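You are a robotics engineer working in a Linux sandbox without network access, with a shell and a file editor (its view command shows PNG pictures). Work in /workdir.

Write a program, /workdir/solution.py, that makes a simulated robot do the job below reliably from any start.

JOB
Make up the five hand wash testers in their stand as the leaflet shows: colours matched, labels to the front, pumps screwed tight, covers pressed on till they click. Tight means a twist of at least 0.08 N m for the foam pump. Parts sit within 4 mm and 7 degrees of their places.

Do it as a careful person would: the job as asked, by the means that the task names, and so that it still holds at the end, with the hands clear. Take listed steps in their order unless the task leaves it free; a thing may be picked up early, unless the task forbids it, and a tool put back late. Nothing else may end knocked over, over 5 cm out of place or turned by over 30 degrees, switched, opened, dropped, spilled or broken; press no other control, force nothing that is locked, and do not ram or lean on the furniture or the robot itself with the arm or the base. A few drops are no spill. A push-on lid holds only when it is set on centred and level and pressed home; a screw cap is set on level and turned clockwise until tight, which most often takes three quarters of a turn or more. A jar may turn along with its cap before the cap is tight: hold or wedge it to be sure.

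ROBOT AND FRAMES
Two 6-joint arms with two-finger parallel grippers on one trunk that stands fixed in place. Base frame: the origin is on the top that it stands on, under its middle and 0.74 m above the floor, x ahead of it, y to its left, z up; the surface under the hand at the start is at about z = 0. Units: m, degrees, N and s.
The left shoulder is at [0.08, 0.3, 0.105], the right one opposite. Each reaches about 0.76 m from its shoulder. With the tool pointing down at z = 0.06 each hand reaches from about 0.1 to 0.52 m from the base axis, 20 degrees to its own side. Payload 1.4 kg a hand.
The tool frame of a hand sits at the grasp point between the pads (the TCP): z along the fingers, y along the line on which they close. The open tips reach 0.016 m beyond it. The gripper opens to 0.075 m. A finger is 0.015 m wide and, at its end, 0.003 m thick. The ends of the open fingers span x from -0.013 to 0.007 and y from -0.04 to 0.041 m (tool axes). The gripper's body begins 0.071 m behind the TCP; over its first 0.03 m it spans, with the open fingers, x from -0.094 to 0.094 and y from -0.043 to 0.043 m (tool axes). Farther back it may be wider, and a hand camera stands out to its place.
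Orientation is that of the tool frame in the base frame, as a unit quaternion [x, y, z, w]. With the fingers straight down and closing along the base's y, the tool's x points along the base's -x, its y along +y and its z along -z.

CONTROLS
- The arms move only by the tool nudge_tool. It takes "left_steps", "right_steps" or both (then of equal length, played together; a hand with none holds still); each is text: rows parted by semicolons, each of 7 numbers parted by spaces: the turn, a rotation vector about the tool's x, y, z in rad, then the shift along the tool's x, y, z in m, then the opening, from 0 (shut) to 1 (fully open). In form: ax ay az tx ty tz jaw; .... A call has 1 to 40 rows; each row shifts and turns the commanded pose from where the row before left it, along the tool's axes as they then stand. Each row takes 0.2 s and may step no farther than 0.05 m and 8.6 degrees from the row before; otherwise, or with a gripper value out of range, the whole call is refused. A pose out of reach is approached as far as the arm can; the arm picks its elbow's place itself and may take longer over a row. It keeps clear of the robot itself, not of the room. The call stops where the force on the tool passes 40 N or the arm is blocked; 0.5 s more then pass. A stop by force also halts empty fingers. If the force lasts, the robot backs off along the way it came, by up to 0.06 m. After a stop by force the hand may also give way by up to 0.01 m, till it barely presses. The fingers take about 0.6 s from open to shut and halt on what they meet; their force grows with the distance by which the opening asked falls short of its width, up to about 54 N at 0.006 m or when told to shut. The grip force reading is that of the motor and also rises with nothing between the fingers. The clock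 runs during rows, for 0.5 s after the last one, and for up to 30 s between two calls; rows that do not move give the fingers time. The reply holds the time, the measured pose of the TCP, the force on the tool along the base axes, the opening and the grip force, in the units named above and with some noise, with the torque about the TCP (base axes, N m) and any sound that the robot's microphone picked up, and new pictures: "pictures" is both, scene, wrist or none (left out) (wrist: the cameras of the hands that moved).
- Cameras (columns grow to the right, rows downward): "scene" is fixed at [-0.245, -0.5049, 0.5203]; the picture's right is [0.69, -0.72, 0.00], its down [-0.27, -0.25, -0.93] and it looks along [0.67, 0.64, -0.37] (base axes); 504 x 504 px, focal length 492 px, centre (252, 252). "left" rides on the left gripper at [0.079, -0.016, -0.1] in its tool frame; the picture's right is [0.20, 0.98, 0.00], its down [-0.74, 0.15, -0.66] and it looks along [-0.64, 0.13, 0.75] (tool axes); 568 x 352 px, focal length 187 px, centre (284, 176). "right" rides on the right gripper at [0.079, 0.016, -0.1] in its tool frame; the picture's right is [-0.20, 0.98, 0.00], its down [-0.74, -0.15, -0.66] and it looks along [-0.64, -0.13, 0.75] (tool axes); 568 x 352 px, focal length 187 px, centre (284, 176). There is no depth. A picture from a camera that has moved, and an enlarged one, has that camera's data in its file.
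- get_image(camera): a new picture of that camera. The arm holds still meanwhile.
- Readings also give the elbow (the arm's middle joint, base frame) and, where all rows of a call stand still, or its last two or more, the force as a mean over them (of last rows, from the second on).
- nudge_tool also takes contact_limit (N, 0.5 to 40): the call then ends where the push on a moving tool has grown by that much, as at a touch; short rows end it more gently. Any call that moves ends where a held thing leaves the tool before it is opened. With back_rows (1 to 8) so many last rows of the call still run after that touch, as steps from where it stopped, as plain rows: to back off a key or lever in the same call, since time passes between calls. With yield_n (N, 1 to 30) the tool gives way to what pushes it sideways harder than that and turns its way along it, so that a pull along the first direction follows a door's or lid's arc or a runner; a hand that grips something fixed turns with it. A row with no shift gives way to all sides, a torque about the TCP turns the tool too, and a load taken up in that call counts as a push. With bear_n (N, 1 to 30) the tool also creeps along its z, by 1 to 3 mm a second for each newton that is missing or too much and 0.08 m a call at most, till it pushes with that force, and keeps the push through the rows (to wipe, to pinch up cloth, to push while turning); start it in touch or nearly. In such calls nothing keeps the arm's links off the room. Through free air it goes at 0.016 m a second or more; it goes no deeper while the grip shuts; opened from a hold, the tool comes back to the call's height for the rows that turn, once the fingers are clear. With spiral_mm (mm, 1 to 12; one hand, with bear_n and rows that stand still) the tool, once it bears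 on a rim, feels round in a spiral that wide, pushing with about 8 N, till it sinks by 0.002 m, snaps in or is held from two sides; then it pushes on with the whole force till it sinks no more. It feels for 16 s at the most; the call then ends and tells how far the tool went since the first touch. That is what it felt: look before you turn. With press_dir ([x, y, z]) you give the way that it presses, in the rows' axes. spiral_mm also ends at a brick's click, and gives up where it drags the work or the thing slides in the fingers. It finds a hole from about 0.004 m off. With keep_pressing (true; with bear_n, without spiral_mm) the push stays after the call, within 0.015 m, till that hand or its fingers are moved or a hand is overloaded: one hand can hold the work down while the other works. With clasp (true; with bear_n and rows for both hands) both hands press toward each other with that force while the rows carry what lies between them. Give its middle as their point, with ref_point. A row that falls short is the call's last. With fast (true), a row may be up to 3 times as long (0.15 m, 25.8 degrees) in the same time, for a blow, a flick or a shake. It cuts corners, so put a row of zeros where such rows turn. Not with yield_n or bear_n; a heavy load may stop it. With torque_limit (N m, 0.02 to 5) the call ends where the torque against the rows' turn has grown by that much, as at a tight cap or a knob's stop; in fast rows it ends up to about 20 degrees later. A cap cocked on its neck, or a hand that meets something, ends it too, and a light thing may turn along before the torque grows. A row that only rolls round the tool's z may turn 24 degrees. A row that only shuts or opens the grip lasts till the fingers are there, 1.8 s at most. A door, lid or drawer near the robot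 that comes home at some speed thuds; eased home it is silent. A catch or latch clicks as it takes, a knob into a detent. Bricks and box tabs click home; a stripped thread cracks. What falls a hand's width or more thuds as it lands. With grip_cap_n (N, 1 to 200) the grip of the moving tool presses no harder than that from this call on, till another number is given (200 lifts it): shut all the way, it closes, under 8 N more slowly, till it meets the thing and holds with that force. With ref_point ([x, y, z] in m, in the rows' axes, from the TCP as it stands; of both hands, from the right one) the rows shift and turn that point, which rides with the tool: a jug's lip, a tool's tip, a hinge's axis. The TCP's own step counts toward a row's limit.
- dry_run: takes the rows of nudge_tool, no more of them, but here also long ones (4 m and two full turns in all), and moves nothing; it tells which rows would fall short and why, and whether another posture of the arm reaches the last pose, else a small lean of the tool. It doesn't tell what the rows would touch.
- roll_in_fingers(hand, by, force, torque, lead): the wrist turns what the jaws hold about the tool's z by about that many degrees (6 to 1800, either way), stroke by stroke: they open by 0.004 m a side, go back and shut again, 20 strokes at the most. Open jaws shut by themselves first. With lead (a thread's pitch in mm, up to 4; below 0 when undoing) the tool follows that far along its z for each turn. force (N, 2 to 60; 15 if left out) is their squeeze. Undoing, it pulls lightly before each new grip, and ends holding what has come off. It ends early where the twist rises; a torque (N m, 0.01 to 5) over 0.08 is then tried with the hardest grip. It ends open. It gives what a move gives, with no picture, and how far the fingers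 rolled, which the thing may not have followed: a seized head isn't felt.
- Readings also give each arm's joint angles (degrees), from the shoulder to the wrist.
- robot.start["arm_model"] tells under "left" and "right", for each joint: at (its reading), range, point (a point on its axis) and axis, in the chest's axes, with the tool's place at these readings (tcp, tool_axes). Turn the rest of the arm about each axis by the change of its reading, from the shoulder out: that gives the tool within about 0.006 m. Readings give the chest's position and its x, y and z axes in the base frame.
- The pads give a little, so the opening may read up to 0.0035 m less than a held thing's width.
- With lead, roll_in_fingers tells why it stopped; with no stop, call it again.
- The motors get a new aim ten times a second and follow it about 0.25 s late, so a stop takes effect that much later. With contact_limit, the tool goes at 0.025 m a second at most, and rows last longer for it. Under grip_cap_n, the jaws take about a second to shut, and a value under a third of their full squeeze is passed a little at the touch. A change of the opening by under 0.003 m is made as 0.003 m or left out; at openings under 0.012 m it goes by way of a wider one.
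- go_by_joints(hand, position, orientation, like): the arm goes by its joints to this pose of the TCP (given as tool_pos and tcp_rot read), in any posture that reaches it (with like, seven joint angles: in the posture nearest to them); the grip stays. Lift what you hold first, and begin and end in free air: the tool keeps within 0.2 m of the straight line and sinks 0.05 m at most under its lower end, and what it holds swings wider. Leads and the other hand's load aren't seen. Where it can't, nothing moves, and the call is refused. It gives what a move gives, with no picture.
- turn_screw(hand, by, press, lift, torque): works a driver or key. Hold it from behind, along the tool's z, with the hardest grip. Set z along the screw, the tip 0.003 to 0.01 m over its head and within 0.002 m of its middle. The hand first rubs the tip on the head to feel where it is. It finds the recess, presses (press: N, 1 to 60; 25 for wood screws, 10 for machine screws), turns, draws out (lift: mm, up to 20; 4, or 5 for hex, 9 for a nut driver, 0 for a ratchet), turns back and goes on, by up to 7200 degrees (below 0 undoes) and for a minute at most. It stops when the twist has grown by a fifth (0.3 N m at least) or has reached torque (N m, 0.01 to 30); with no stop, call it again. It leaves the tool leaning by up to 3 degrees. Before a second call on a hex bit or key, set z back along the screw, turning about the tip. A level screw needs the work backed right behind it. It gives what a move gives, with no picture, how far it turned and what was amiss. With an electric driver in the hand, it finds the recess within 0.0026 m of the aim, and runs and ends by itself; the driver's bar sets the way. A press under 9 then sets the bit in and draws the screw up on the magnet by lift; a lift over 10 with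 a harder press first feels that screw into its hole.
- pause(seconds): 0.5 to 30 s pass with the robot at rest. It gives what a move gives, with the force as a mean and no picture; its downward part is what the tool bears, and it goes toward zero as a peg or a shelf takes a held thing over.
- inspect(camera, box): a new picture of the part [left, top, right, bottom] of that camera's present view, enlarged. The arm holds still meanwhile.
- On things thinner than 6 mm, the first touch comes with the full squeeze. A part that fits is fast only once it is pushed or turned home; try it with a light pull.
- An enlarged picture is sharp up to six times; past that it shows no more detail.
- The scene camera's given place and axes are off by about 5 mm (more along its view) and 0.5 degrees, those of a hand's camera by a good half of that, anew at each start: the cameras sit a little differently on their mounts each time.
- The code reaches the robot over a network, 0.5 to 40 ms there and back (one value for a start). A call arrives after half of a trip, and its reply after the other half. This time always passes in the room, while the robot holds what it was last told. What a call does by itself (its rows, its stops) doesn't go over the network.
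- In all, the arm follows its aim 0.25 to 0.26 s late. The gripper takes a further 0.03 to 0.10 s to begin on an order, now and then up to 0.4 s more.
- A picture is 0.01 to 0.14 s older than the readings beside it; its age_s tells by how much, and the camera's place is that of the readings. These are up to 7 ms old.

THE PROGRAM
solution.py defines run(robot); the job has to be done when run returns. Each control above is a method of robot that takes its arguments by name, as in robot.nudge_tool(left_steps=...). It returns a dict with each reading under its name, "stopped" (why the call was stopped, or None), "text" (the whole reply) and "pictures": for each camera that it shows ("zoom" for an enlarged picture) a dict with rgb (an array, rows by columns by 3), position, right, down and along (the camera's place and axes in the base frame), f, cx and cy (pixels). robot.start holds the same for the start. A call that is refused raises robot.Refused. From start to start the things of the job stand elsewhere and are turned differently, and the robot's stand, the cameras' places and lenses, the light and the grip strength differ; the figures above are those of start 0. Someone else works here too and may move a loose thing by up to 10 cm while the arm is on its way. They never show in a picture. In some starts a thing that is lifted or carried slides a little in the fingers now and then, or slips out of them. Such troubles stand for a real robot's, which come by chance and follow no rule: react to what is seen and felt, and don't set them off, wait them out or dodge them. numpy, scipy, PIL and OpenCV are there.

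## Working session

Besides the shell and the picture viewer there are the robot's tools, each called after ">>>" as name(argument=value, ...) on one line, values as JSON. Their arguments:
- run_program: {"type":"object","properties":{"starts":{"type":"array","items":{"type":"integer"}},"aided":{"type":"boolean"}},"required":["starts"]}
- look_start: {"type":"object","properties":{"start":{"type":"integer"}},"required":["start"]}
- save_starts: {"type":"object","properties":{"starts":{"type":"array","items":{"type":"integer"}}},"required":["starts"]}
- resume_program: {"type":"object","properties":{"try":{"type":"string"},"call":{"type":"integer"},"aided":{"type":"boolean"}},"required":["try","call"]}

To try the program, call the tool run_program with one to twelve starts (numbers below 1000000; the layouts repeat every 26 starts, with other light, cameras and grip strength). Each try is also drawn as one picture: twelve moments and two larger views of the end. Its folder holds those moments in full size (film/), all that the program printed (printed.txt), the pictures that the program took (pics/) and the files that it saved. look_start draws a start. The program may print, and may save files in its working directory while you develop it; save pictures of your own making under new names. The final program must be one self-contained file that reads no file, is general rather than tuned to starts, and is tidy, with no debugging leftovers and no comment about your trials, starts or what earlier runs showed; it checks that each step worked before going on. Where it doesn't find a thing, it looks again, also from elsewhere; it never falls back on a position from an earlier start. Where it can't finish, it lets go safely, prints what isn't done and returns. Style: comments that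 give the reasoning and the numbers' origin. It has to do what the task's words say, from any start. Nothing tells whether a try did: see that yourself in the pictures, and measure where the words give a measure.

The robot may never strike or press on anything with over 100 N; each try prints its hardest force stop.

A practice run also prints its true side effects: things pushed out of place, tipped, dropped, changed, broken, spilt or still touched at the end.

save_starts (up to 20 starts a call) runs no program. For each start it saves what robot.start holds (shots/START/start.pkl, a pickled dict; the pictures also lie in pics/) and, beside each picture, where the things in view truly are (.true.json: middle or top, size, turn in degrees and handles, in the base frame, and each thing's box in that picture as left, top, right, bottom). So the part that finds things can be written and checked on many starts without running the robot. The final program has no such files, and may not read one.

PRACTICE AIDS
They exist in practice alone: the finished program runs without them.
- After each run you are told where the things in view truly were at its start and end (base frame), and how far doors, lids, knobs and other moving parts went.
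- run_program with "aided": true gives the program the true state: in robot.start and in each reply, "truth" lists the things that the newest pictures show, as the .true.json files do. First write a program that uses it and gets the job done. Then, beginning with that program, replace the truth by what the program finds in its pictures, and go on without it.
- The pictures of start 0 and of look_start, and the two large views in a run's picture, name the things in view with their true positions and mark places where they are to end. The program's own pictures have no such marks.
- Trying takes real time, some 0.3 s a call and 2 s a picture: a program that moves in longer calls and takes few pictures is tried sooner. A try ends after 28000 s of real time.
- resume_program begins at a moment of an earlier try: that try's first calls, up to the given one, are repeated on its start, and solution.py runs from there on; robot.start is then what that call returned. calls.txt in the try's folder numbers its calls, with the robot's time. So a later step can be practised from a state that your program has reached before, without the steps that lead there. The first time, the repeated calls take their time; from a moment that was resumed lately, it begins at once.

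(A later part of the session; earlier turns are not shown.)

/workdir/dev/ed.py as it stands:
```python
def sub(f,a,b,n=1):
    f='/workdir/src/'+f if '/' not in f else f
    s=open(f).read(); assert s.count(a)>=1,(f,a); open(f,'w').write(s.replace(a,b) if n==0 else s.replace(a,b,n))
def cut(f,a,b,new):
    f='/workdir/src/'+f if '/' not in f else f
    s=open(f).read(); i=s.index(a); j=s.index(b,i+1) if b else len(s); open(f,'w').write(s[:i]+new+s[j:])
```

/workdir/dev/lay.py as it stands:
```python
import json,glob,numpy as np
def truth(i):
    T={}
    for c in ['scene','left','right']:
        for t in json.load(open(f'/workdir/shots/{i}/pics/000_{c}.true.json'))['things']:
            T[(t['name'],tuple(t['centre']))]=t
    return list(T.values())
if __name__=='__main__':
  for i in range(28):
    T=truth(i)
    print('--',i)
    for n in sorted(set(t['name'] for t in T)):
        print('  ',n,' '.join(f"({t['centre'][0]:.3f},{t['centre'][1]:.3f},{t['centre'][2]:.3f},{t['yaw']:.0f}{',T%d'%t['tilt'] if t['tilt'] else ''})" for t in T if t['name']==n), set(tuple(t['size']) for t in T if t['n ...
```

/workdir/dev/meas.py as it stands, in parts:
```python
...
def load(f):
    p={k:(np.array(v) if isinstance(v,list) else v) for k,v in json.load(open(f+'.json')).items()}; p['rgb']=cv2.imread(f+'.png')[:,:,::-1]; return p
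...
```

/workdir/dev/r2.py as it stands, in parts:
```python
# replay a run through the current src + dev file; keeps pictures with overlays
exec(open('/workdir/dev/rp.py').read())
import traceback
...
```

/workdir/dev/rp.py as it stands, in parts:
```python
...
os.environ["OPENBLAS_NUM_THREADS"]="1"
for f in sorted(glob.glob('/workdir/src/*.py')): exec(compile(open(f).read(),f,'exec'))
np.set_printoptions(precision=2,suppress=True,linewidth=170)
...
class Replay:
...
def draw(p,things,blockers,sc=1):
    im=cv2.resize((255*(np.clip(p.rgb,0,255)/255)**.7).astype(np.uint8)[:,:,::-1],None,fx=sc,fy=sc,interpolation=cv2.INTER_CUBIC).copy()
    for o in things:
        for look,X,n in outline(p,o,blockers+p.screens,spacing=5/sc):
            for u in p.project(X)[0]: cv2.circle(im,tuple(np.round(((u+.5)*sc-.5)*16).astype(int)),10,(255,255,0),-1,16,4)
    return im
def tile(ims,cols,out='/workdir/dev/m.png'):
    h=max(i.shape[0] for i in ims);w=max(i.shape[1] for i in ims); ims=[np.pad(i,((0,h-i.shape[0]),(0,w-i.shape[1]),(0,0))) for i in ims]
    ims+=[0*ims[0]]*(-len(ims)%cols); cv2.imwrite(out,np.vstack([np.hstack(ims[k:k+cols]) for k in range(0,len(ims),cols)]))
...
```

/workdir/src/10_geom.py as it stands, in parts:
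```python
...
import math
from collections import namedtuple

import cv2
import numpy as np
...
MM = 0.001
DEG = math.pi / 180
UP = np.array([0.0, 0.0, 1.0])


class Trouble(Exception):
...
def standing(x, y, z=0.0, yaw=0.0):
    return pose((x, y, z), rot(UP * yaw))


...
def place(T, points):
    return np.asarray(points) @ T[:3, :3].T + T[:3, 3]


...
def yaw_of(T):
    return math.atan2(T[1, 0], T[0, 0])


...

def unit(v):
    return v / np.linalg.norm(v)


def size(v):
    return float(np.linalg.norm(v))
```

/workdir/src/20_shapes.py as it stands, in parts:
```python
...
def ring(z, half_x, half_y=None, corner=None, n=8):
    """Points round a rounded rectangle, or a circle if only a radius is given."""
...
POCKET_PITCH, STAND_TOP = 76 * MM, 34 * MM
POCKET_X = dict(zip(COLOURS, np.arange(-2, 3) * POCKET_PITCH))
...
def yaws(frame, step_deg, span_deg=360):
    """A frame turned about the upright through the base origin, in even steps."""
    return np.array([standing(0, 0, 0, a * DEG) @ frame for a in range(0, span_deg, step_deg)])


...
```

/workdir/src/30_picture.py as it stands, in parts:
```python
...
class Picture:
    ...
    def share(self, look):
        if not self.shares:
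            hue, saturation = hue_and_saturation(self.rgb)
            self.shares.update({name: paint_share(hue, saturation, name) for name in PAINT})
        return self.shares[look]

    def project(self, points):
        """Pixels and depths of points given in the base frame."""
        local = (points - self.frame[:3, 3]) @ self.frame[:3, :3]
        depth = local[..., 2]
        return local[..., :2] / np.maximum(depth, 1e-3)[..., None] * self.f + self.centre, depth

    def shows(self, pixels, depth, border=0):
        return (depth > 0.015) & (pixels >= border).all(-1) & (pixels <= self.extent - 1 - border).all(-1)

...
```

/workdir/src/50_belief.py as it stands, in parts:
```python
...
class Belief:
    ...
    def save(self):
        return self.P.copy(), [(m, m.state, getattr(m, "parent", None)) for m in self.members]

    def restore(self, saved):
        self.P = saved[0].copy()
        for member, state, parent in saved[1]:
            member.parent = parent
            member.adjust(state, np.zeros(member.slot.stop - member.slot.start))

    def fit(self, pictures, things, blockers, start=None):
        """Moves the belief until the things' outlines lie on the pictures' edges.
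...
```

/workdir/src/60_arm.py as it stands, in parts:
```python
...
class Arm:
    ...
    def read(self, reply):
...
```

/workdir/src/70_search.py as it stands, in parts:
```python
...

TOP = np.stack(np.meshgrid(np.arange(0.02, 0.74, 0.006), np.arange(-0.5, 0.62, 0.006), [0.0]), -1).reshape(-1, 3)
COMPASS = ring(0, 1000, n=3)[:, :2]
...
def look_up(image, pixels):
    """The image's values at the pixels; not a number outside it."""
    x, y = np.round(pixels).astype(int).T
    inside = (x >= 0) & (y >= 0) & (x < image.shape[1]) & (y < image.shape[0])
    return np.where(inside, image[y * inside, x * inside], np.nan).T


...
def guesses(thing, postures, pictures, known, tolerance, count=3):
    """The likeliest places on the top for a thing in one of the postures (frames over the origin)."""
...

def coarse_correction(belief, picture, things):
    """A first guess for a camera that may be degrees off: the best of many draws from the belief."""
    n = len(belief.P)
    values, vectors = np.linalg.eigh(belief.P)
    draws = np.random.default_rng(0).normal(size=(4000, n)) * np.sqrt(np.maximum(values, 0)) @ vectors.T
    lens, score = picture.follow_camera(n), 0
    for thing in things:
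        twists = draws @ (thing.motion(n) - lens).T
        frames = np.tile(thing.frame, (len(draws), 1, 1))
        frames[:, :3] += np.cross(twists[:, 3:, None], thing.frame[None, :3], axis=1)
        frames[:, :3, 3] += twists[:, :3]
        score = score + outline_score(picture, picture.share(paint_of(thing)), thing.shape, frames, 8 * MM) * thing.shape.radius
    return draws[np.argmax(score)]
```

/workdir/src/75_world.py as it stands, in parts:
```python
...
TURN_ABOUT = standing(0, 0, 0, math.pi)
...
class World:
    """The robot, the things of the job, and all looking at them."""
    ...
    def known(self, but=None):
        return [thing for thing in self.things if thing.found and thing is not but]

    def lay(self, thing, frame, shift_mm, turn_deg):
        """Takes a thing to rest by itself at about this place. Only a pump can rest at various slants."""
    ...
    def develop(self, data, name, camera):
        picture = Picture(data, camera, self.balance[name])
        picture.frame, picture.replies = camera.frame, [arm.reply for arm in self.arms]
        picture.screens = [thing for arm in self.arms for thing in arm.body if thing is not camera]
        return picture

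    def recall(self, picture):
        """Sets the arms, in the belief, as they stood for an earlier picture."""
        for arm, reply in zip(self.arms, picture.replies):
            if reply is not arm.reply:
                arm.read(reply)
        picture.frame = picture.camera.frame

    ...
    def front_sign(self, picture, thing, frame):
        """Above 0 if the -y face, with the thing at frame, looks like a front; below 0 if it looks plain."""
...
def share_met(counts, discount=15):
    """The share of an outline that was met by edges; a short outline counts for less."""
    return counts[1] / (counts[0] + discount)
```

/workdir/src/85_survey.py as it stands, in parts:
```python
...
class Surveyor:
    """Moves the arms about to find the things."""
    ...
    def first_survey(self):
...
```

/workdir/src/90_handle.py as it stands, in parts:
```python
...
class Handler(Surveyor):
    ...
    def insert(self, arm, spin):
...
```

View /workdir/dev/m.png

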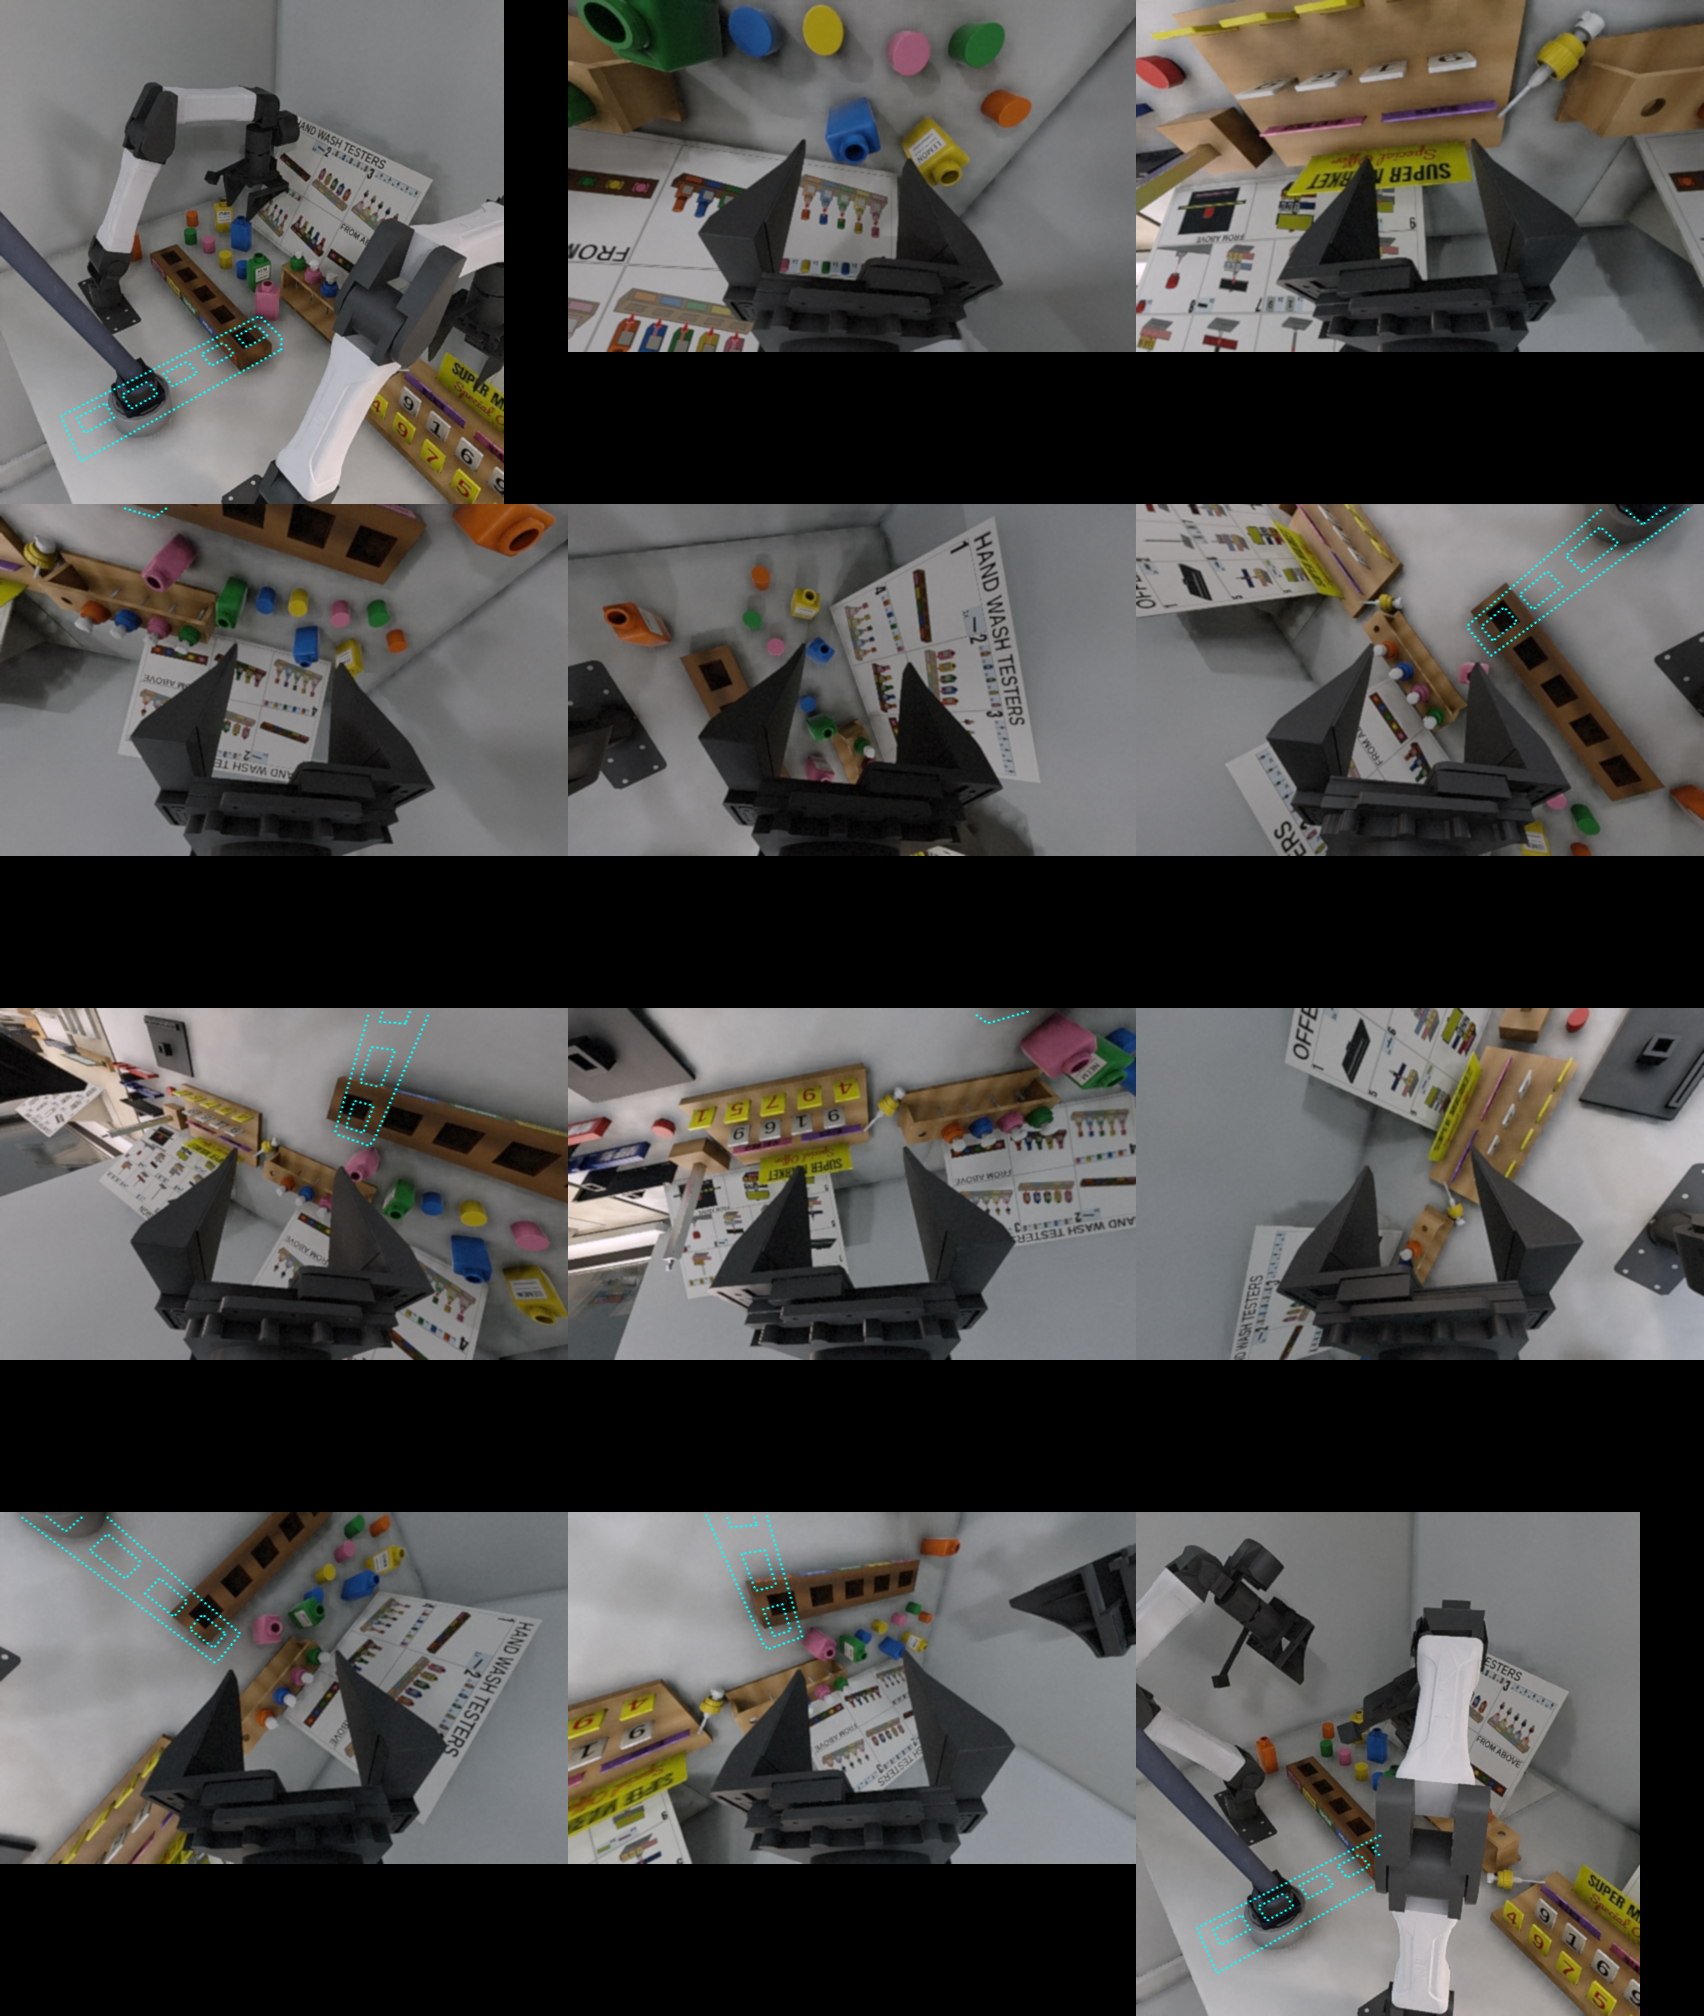

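```bash
cd /workdir && cat > dev/t16.py <<'E'
exec(open('/workdir/dev/rp.py').read())
ims=[]
def fs(self,pictures):
    for picture in pictures:
        self.recall(picture); before=self.belief.save()
        for frame in guesses(self.stand, yaws(np.eye(4), 6, 180), [picture], [], 10 * MM, count=2):
            self.lay(self.stand, frame, 20, 6); a=draw(picture,[self.stand],[])
            counts = self.belief.fit([picture], [self.stand], self.known())[self.stand]
            print(len(ims)//2,frame[:2,3],round(yaw_of(frame)/DEG),counts,round(share_met(counts,100),2)); ims.extend([a,draw(picture,[self.stand],[])])
            self.belief.restore(before); picture.frame = picture.camera.frame
    ims2=[np.uint8(255*p.share('wood'))[...,None].repeat(3,2) for p in pictures]
    tile([cv2.resize(i,None,fx=.5,fy=.5,interpolation=cv2.INTER_AREA) for i in ims+ims2],6); raise SystemExit
World.find_stand=fs
Surveyor(Replay(sys.argv[1])).first_survey()
E
python3 dev/t16.py runs/023_start15
```

```text
0 [ 0.46 -0.04] 72 [203.   1.] 0.0
1 [ 0.43 -0.09] 90 [190.  14.] 0.05
2 [0.42 0.07] 54 [96.  5.] 0.03
3 [0.22 0.26] 90 [95. 44.] 0.23
4 [ 0.42 -0.42] 90 [117.   0.] 0.0
5 [ 0.43 -0.21] 102 [134.   7.] 0.03
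6 [ 0.37 -0.34] 72 [110.   7.] 0.03
7 [ 0.38 -0.4 ] 66 [93. 10.] 0.05
8 [ 0.4  -0.09] 84 [187.  42.] 0.15
9 [ 0.37 -0.35] 84 [177.  21.] 0.08
10 [ 0.39 -0.37] 90 [167.  21.] 0.08
11 [ 0.39 -0.24] 90 [157.  16.] 0.06
12 [0.21 0.06] 84 [214. 107.] 0.34
13 [ 0.38 -0.01] 72 [85.  2.] 0.01
14 [0.21 0.13] 84 [161.  71.] 0.27
15 [ 0.37 -0.07] 90 [134.   8.] 0.03
16 [ 0.4  -0.22] 84 [160.  10.] 0.04
17 [0.22 0.18] 90 [115.  86.] 0.4
```

View /workdir/dev/m.png

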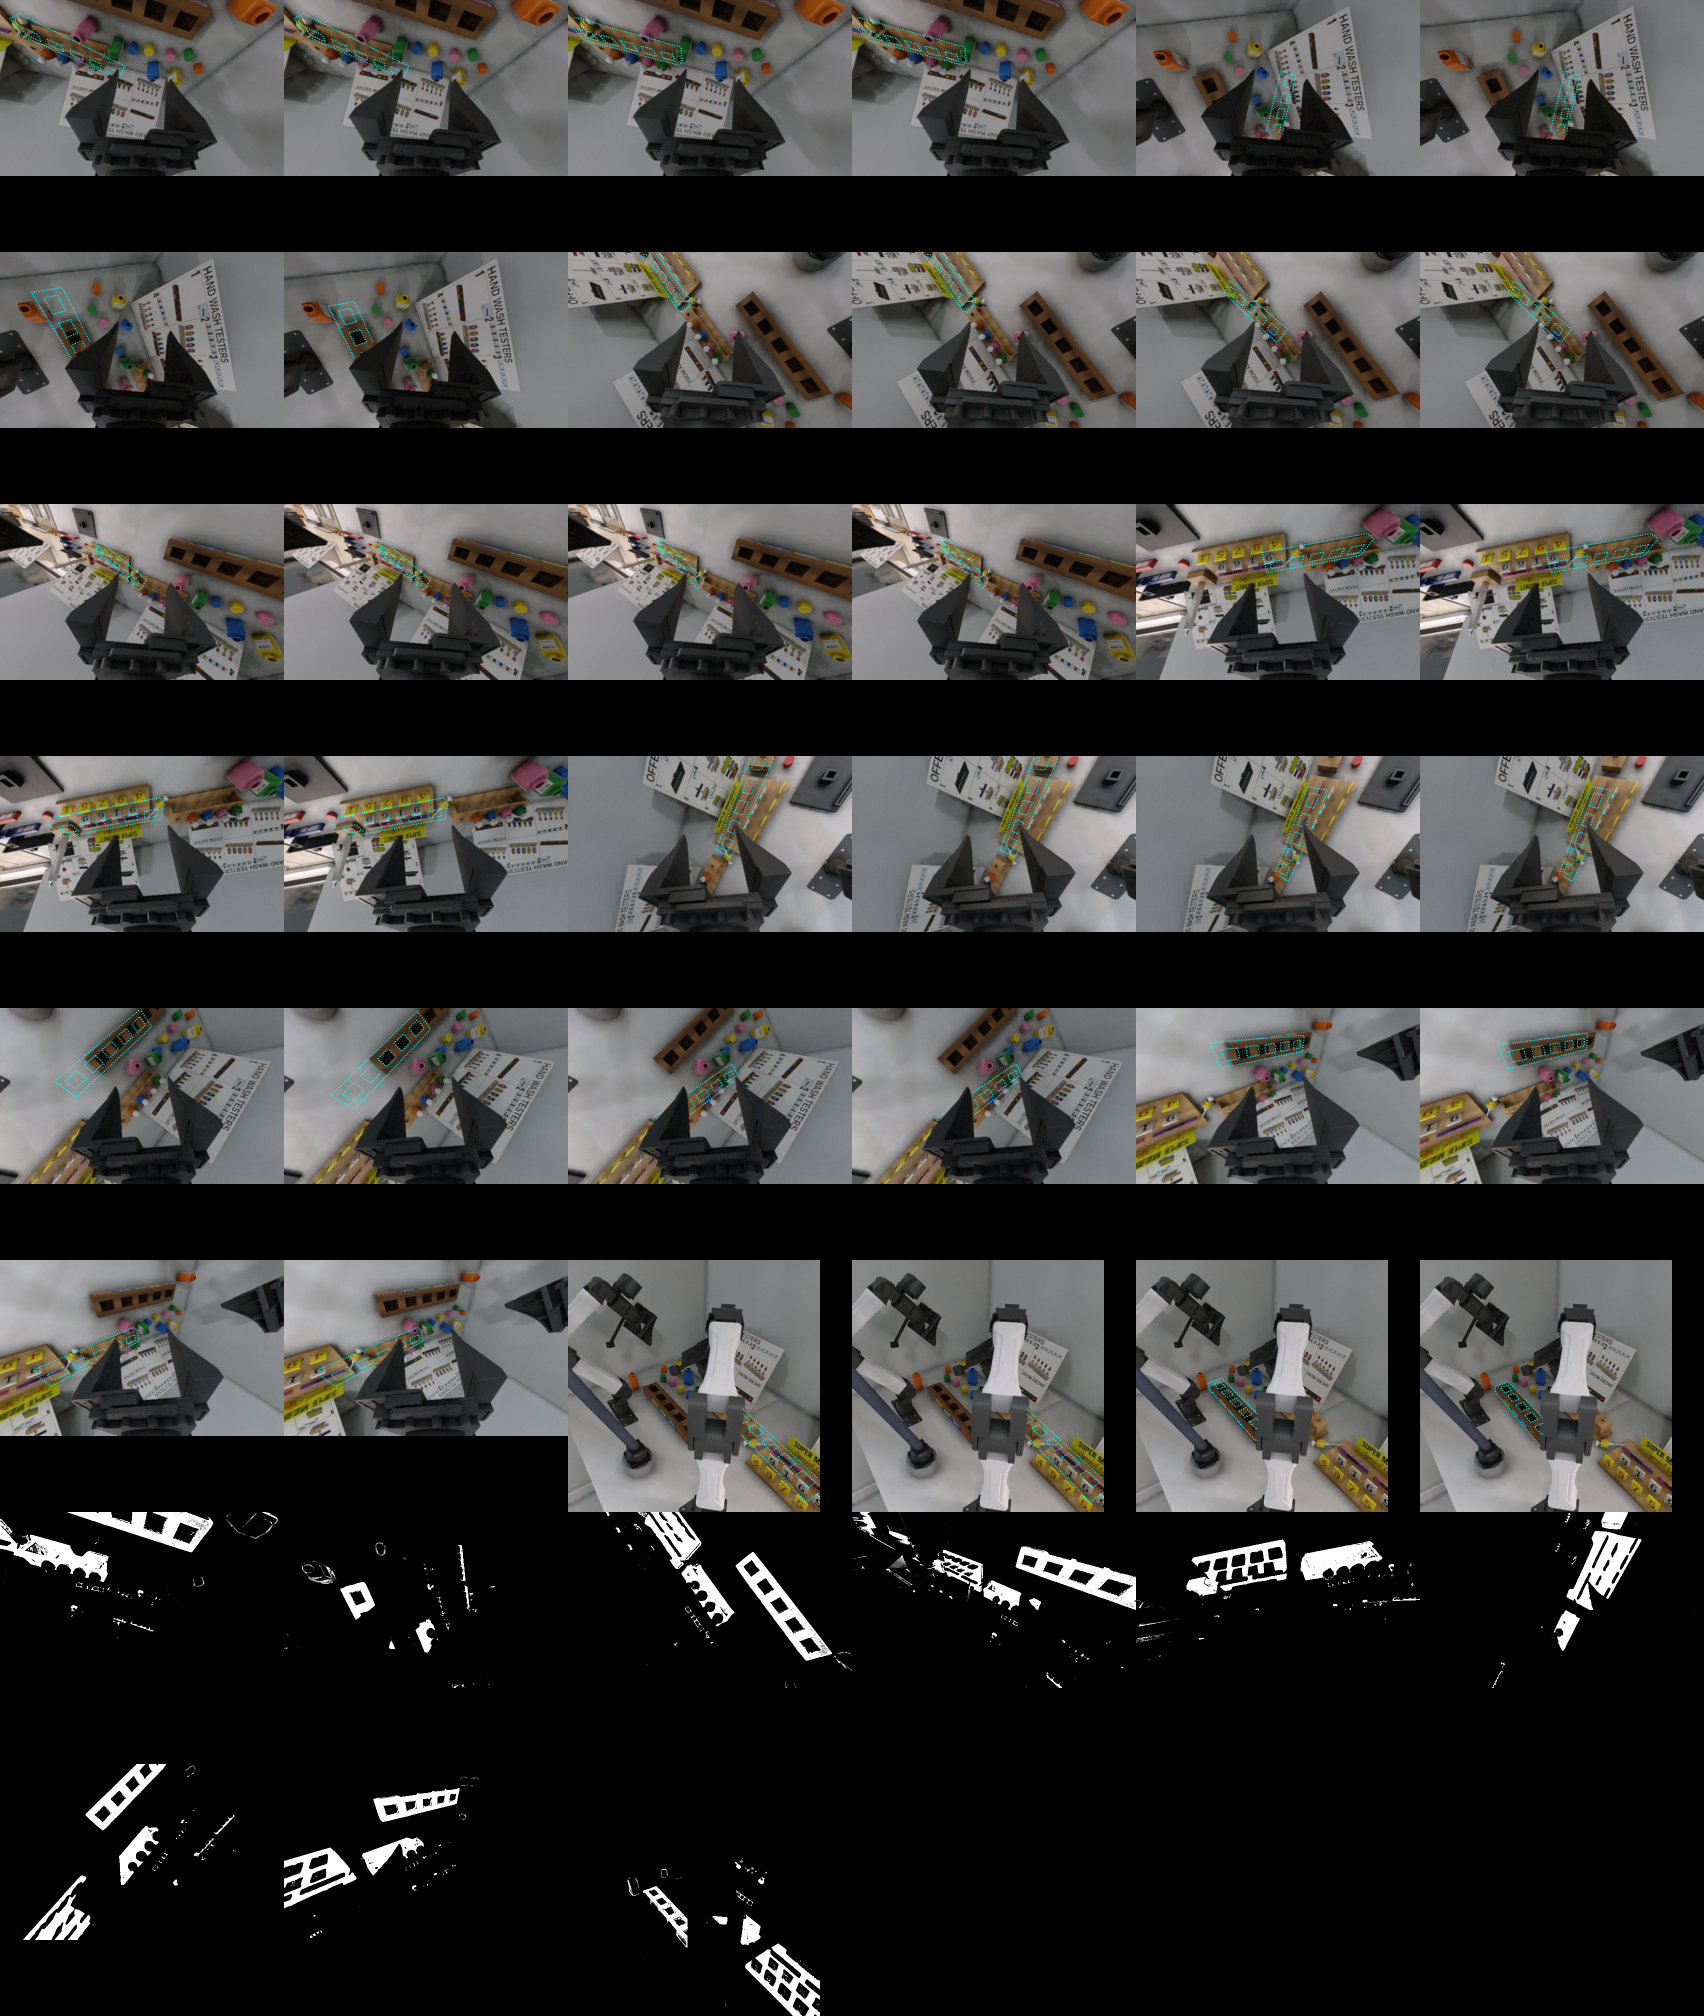

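```bash
cd /workdir && python3 - <<'E'
import sys; sys.path.insert(0,'/workdir/dev')
from ed import *
sub('70_search.py','''def coarse_correction(''','''def pocket_row(picture):
    """The likeliest place for the stand: five dark holes in a row, each with wood all round it."""
    light = np.log(picture.rgb.mean(2) + 6)

    def around(image, radius):
        """The image's mean on a circle about each spot, level with the stand's top."""
        pixels, depth = picture.project(TOP + ring(STAND_TOP / MM, radius, n=3)[:, None])
        return look_up(image, np.clip(pixels, -1e4, 1e4)).mean(0) * (depth.min(0) > 0.015)

    # A circle of 31 mm runs between a pocket's corners (29 mm) and the stand's sides (35 mm).
    holes = around(picture.share("wood"), 31) * np.clip(around(light, 31) - around(light, 8), 0, 0.6)
    holes = np.nan_to_num(holes).reshape(GRID.shape[:2])
    # Widened peaks still line up when the camera is some degrees off.
    holes = holes + cv2.dilate(holes, np.ones((3, 3)))
    best = (-1, None)
    for yaw in np.arange(0, 180, 3) * DEG:
        cells = np.outer(list(POCKET_X.values()), (math.sin(yaw), math.cos(yaw))) / CELL
        score = sum(np.roll(holes, cell, (0, 1)) for cell in np.round(cells).astype(int))
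        best = max(best, (score.max(), standing(*TOP[score.argmax()], yaw)), key=first)
    return best[1]


def coarse_correction(''')
sub('70_search.py','''TOP = np.stack(np.meshgrid(np.arange(0.02, 0.74, 0.006), np.arange(-0.5, 0.62, 0.006), [0.0]), -1).reshape(-1, 3)''',
'''CELL = 6 * MM
GRID = np.stack(np.meshgrid(np.arange(0.02, 0.74, CELL), np.arange(-0.5, 0.62, CELL), [0.0]), -1)
TOP = GRID.reshape(-1, 3)    # spots all over the work top''')
sub('10_geom.py','''def unit(v):''','''def first(items):
    return items[0]


def unit(v):''')
import re,glob
for f in glob.glob('/workdir/src/*.py'):
    s=open(f).read(); s2=re.sub(r'key=lambda (pair|triple): (pair|triple)\[0\]\)','key=first)',s)
    if s2!=s: open(f,'w').write(s2)
E
grep -n "\bfirst\b" src/*.py | grep -v "key=first" | grep -v '"""' | cut -c1-170
cat > dev/t17.py <<'E'
exec(open('/workdir/dev/rp.py').read())
from lay import truth
class Rb:
    def __init__(s,i): s.start=pickle.load(open(f'/workdir/shots/{i}/start.pkl','rb'))
out=[]
for i in range(28):
    W=World(Rb(i)); p=W.develop(W.robot.start['pictures']['scene'],'scene',W.camera); T=[t for t in truth(i) if t['name']=='tester stand'][0]
    F=pocket_row(p); W.lay(W.stand,F,20,6); c=W.belief.fit([p],[W.stand],[])[W.stand]
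    out.append(f"{i}:{size(F[:2,3]-T['centre'][:2])/MM:.0f}/{size(W.stand.frame[:2,3]-T['centre'][:2])/MM:.0f}mm {share_met(c,100):.2f}")
print('; '.join(out))
E
python3 dev/t17.py
```

```text
src/10_geom.py:117:def first(items):
src/20_shapes.py:142:    proper one first. stops: those of them in which it may be put down. seat: its final height over its
src/50_belief.py:100:        `start` is a first guess at the correction. Returns for each thing how many outline points
src/60_arm.py:119:        for first in range(0, len(path) - 1, 40):
src/60_arm.py:120:            stretch = np.array(path[first:first + 41])
src/75_world.py:15:        first = robot.start["pictures"]
src/75_world.py:16:        self.balance = {name: grey_balance(data["rgb"]) for name, data in first.items()}
src/75_world.py:17:        self.whole = {name: Picture(data, None, 1) for name, data in first.items()}
src/75_world.py:84:        If little fits, the first one's camera may be far off and is searched for; if that fails too,
src/80_plan.py:141:        The place that it came from is the last resort, and the first if it is not to go onward.
src/85_survey.py:36:        first = world.robot.start["pictures"]
src/85_survey.py:37:        pictures = [world.develop(first["scene"], "scene", world.camera)]
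src/85_survey.py:40:            pictures.append(world.develop(first[arm.side], arm.side, arm.lens))
src/85_survey.py:50:        # What is plain to see comes first, so that a doubtful match can't take another part's paint.
src/95_job.py:26:            first = max(len(stroke) - 4, 0) if tight else 0
src/95_job.py:29:            if here > first:
src/95_job.py:30:                arm.follow(path[first:here][::-1])
src/95_job.py:31:            arm.settle(poses()[first], 2 * MM, PAD)
src/95_job.py:32:            was_tight, tight = tight, self.twist(arm, path[first + 1:], squeeze) > TIGHT
0:8/7mm 0.47; 1:9/9mm 0.46; 2:4/5mm 0.48; 3:4/3mm 0.58; 4:20/18mm 0.50; 5:6/7mm 0.54; 6:6/4mm 0.56; 7:16/9mm 0.53; 8:5/0mm 0.54; 9:6/6mm 0.37; 10:3/4mm 0.49; 11:2/2mm 0.56; 12:0/3mm 0.53; 13:62/68mm 0.27; 14:7/3mm 0.53; 15:13/2mm 0.49; 16:13/9mm 0.46; 17:11/13mm 0.34; 18:9/9mm 0.42; 19:17/6mm 0.51; 20:12/10mm 0.44; 21:6/7mm 0.51; 22:10/9mm 0.58; 23:11/11mm 0.54; 24:13/7mm 0.52; 25:2/7mm 0.54; 26:2/4mm 0.54; 27:20/8mm 0.47
```

```bash
cd /workdir && sed -i 's/key=first)/key=FIRST)/' src/*.py && python3 - <<'E'
import sys; sys.path.insert(0,'/workdir/dev')
from ed import *
sub('10_geom.py','''def first(items):
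    return items[0]


''','')
sub('10_geom.py','''from collections import namedtuple
''','''from collections import namedtuple
from operator import itemgetter
''')
sub('10_geom.py','''UP = np.array([0.0, 0.0, 1.0])
''','''UP = np.array([0.0, 0.0, 1.0])
FIRST = itemgetter(0)
''')
E
grep -n -A4 "PRESS" runs/023_start22/trace.txt | grep -v "^--" | cut -c1-150 | head -50; cat dev/calls.py
```

```text
152: 1168s c768 PRESS green cover
153- 1178s c776    ['heard: snap']
154- 1181s c780   measure green cover -0.9 share 0.78 twist 0.04 true-est [-4.5, -2.3, -0.9] z0.116 yaw97.0 tilt0
155- 1181s c780   fast True force 10.4
156- 1181s c780 TAKE yellow cover left cost 0.2 tilt 10 lean 0 facing 0.0 [304.4, 172.8, 0.1] true-est [-3.5, -2.8, -0.2] z0.017 yaw93.0 tilt0
172: 1269s c869 PRESS pink cover
173- 1284s c881    ['heard: snap']
174- 1287s c885   measure pink cover -0.5 share 0.87 twist -0.03 true-est [-4.7, -2.7, -1.7] z0.116 yaw98.0 tilt0
175- 1287s c885   fast True force 22.5
176- 1287s c885 TAKE orange cover left cost 0.6 tilt 20 lean 0 facing 0.0 [241.3, 395.6, 0.2] true-est [-4.3, -3.6, -0.3] z0.017 yaw100.0 tilt0
198: 1370s c960 PRESS yellow cover
199- 1392s c979   measure yellow cover 0.5 share 0.67 twist -0.03 true-est [-4.5, -2.3, -1.7] z0.117 yaw79.0 tilt0
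200- 1392s c979   fast False force 35.0
201: 1392s c979 PRESS yellow cover
202- 1410s c993 !! send the left arm stopped: stopped in row 3 (left hand): the force on the tool passed its limit at 40 N (the readings are from afte
203: 1414s c996 PRESS yellow cover
204- 1434s c1014   measure yellow cover 0.4 share 0.67 twist -0.03 true-est [-4.0, -2.6, -1.7] z0.117 yaw69.0 tilt0
205- 1434s c1014   fast False force 34.5
206: 1434s c1014 PRESS yellow cover
207- 1453s c1031   measure yellow cover 0.3 share 0.69 twist -0.03 true-est [-4.0, -2.6, -1.6] z0.117 yaw69.0 tilt0
208- 1453s c1031   fast False force 34.5
209: 1453s c1031 PRESS yellow cover
210- 1472s c1048   measure yellow cover 0.3 share 0.73 twist -0.03 true-est [-4.5, -2.2, -1.6] z0.117 yaw69.0 tilt0
211- 1472s c1048   fast False force 33.3
212: 1472s c1048 PRESS yellow cover
213- 1489s c1064   measure yellow cover 0.3 share 0.7 twist -0.03 true-est [-4.0, -2.9, -1.7] z0.117 yaw70.0 tilt0
214- 1489s c1064   fast False force 33.1
215- 1489s c1064 TAKE orange cover left cost 0.6 tilt 20 lean 0 facing 0.0 [242.3, 396.5, 0.2] true-est [-3.3, -3.4, -0.3] z0.017 yaw114.0 tilt0
216- 1502s c1075   held 30.0 share 0.55 -0.6 0.2 -0.1 / -1.1 0.3 0.2 true-est [-5.0, -3.4, -0.1] z0.035 yaw115.0 tilt0
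282: 1783s c1367 PRESS orange cover
283- 1814s c1389   measure orange cover 2.6 share 0.41 twist -0.02 true-est [-2.3, -2.5, -3.3] z0.117 yaw-124.0 tilt0
284- 1814s c1389   fast False force 36.0
285: 1814s c1389 PRESS orange cover
286- 1838s c1410   measure orange cover 2.5 share 0.45 twist -0.02 true-est [-1.8, -2.1, -3.2] z0.117 yaw-123.0 tilt0
287- 1838s c1410   fast False force 36.2
288: 1838s c1410 PRESS orange cover
289- 1853s c1422    ['heard: snap']
290- 1856s c1426   measure orange cover 1.0 share 0.47 twist -0.02 true-est [-3.2, -1.9, -2.9] z0.116 yaw-124.0 tilt0
291- 1856s c1426   fast True force 30.0
import pickle,sys,numpy as np
np.set_printoptions(precision=2,suppress=True,linewidth=200)
st,calls=pickle.load(open(sys.argv[1]+'/log.pkl','rb'))[:2]; side=sys.argv[2]
for k in range(int(sys.argv[3]),int(sys.argv[4])):
    n,kw,r=calls[k-1]
    if isinstance(r,str): print(k,n,r); continue
    if side+'_tool_pos' not in r: print(k,n,list(r),r['text'][:200]); continue
    rows=kw.get(side+'_steps'); s=''
    if rows:
        R=np.array([[float(v) for v in x.split()] for x in rows.split(';')]); s=f'{len(R)} rows sum {np.degrees(R[:,:3].sum(0))} {R[:,3:6].sum(0)*1e3}'
    print(k,n[:5],r.get('time'),np.array(r[side+'_joint angles'])[[0,1,3,4,5,6]],np.array(r[side+'_tool_pos'])*1e3,'F',np.array(r[side+'_contact_force']),s,r['stopped'] or '')
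    if len(sys.argv)>5: print('    ',r['text'][:int(sys.argv[5])])
```

```bash
cd /workdir && cat > dev/pf.py <<'E'
import pickle,sys,numpy as np
np.set_printoptions(precision=1,suppress=True,linewidth=200)
st,calls=pickle.load(open(sys.argv[1]+'/log.pkl','rb'))[:2]
for rng in sys.argv[2:]:
  a,b=map(int,rng.split('-')); print('--',rng); p0=None
  for k in range(a,b):
    n,kw,r=calls[k-1]
    if n!='nudge_tool' or isinstance(r,str): continue
    side='left' if 'left_steps' in kw else 'right'; p=np.array(r[side+'_tool_pos'])*1e3; F=np.array(r[side+'_contact_force'])
    if F[2]<4: p0=p; continue
    print(k,p-(p if p0 is None else p0),'F',F,'T',np.round(np.array(r[side+'_ft_torque'])*100),'w',r[side+'_width'],'snap' in r['text'])
E
python3 dev/pf.py runs/023_start22 768-780 869-885 960-979 1014-1031 1410-1426; CK=960 WANT="978 979" python3 dev/r2.py runs/023_start22 dev/full.py "tile([cv2.resize(np.uint8(np.clip(PICS[k].rgb,0,255))[:,:,::-1],None,fx=1.2,fy=1.2) for k in (978,979)],2)" | tail -3
```

```text
-- 768-780
774 [-1.9  3.8 -7.5] F [ 0.2 -0.9  4.1] T [3. 2. 2.] w 0.0115 False
775 [-3.3  5.  -9.4] F [-0.5 -1.1  9.4] T [1. 3. 4.] w 0.0115 False
776 [ -3.9   5.  -10.2] F [ 0.2 -0.1 10.4] T [ 8.  7. -4.] w 0.0115 True
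-- 869-885
876 [-3.9  2.9 -6.3] F [-1.  -0.1  4.3] T [4. 4. 0.] w 0.0118 False
877 [-5.5  3.5 -7.9] F [-0.3 -0.1  9.4] T [ 2.  6. -2.] w 0.0118 False
878 [-6.2  4.5 -8.8] F [-0.1 -1.4 12.7] T [5. 6. 4.] w 0.0118 False
879 [ -6.8   4.6 -10.4] F [-0.6 -1.2 15.6] T [5. 2. 0.] w 0.0118 False
880 [ -7.6   5.5 -11.1] F [-2.2 -0.8 19.4] T [ 5.  6. -1.] w 0.0118 False
881 [ -8.4   5.6 -13.2] F [-0.5 -2.6 22.5] T [ 4. 12.  3.] w 0.0118 True
-- 960-979
968 [-3.2  4.  -8.1] F [ 0.2 -0.7  5.4] T [2. 5. 1.] w 0.0129 False
969 [-5.3  7.3 -9.7] F [-1.2  0.3  8.4] T [-4.  4.  0.] w 0.0129 False
970 [ -6.5   8.1 -10.9] F [-0.8  1.3 13. ] T [ 4.  6. -2.] w 0.0129 False
971 [ -7.8   7.9 -12.8] F [-0.8  0.2 17.6] T [1. 9. 0.] w 0.0129 False
972 [ -8.4   9.3 -13.7] F [ 0.6 -0.4 20.6] T [ 3. 10. -2.] w 0.0129 False
973 [-10.5  11.4 -15.8] F [-0.9 -0.1 26.2] T [ 3. 14. -1.] w 0.0129 False
974 [-11.   12.1 -16.2] F [-1.2 -1.7 29.8] T [ 3. 12.  3.] w 0.0129 False
975 [-11.5  12.2 -16.7] F [-1.1 -0.7 35. ] T [-2. 12.  0.] w 0.0129 False
-- 1014-1031
1020 [-3.9  4.8 -9. ] F [0.1 0.3 4.1] T [ 7.  0. -1.] w 0.0118 False
1021 [ -5.9   8.2 -11. ] F [-1.2  0.6  9.5] T [-1.  3. -2.] w 0.0118 False
1022 [ -6.9   8.7 -11.7] F [-2.2  1.4 12.5] T [5. 1. 0.] w 0.0118 False
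1023 [ -8.1   9.4 -13.1] F [-0.8  0.5 17.6] T [ 9.  3. -1.] w 0.0118 False
1024 [-10.   10.9 -15. ] F [-0.9  0.8 20. ] T [ 2.  6. -4.] w 0.0118 False
1025 [-11.5  13.7 -17.1] F [-0.2 -0.2 24.8] T [1. 0. 5.] w 0.0118 False
1026 [-13.   14.1 -17.7] F [-0.1 -0.1 31. ] T [ 0. -2. -3.] w 0.0118 False
1027 [-13.4  14.7 -18.4] F [-0.7  0.6 34.5] T [4. 1. 0.] w 0.0118 False
-- 1410-1426
1416 [-0.7 -2.7 -4.1] F [-0.1  2.5  5.8] T [-4.  4. -2.] w 0.0115 False
1417 [-2.4 -4.6 -5.3] F [-0.5  0.7  9.7] T [-4. -4. -1.] w 0.0115 False
1418 [-3.1 -4.9 -5.8] F [-0.1  1.3 14.7] T [-5. -5. -1.] w 0.0115 False
1419 [-3.5 -5.9 -7.2] F [-0.6  1.2 18. ] T [-7. -3. -1.] w 0.0115 False
1420 [ -4.9  -7.1 -10.7] F [ 0.2  1.9 21.7] T [-11.  -1.   7.] w 0.0115 False
1421 [ -5.7  -7.6 -11.3] F [ 0.2  1.  26.1] T [-6. -8.  3.] w 0.0115 False
1422 [ -5.3  -6.4 -12.1] F [-0.3  0.8 30. ] T [-5. -9.  0.] w 0.0115 True
cpu 1 wall 1
end of log
```

View /workdir/dev/m.png

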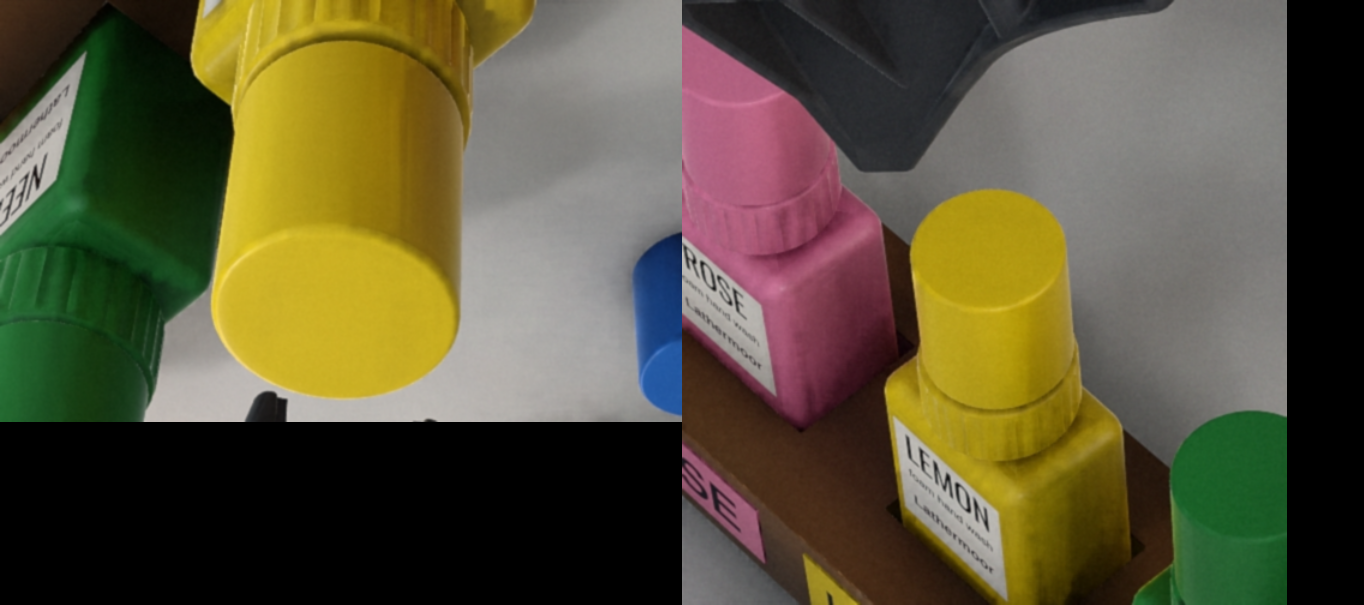

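```bash
cd /workdir && cat > dev/t18.py <<'E'
exec(open('/workdir/dev/rp.py').read())
R=Replay(sys.argv[1]); S=Surveyor(R); W=S.world; st=S.first_survey()
print([(b.colour,round(b.facing,1)) for b in W.bottles])
b=[b for b in W.bottles if b.colour==sys.argv[2]][0]; ims=[]
for p in st:
    px,d=p.project(place(b.frame,b.shape.middle)[None])
    if p.shows(px,d)[0]:
        x,y=px[0].astype(int); r=int(.06*p.f/d[0]); M=np.float32([[100/r,0,100-x*100/r],[0,100/r,100-y*100/r]])
        ims.append(np.vstack([cv2.warpAffine(i,M,(200,200)) for i in (draw(p,[b],W.known()),np.uint8(255*p.share(b.colour))[...,None].repeat(3,2))]))
        print([round(float(W.front_sign(p,b,f)),1) for f in (b.frame,b.frame@TURN_ABOUT)],end=' ')
tile(ims,8)
E
python3 dev/t18.py runs/023_start22 orange
```

```text
[('pink', np.float32(20.7)), ('yellow', np.float32(7.5)), ('green', np.float32(11.4)), ('blue', np.float32(20.4)), ('orange', 0.0)]
[0.0, 0.0] [0.0, 0.0] [0.0, 0.0] [0.0, 0.0] [0.0, 0.0] [0.0, 0.0] [0.0, 0.0] [0.0, 0.0] [0.0, 0.0] [0.0, 0.0] [0.0, 0.0] 
```

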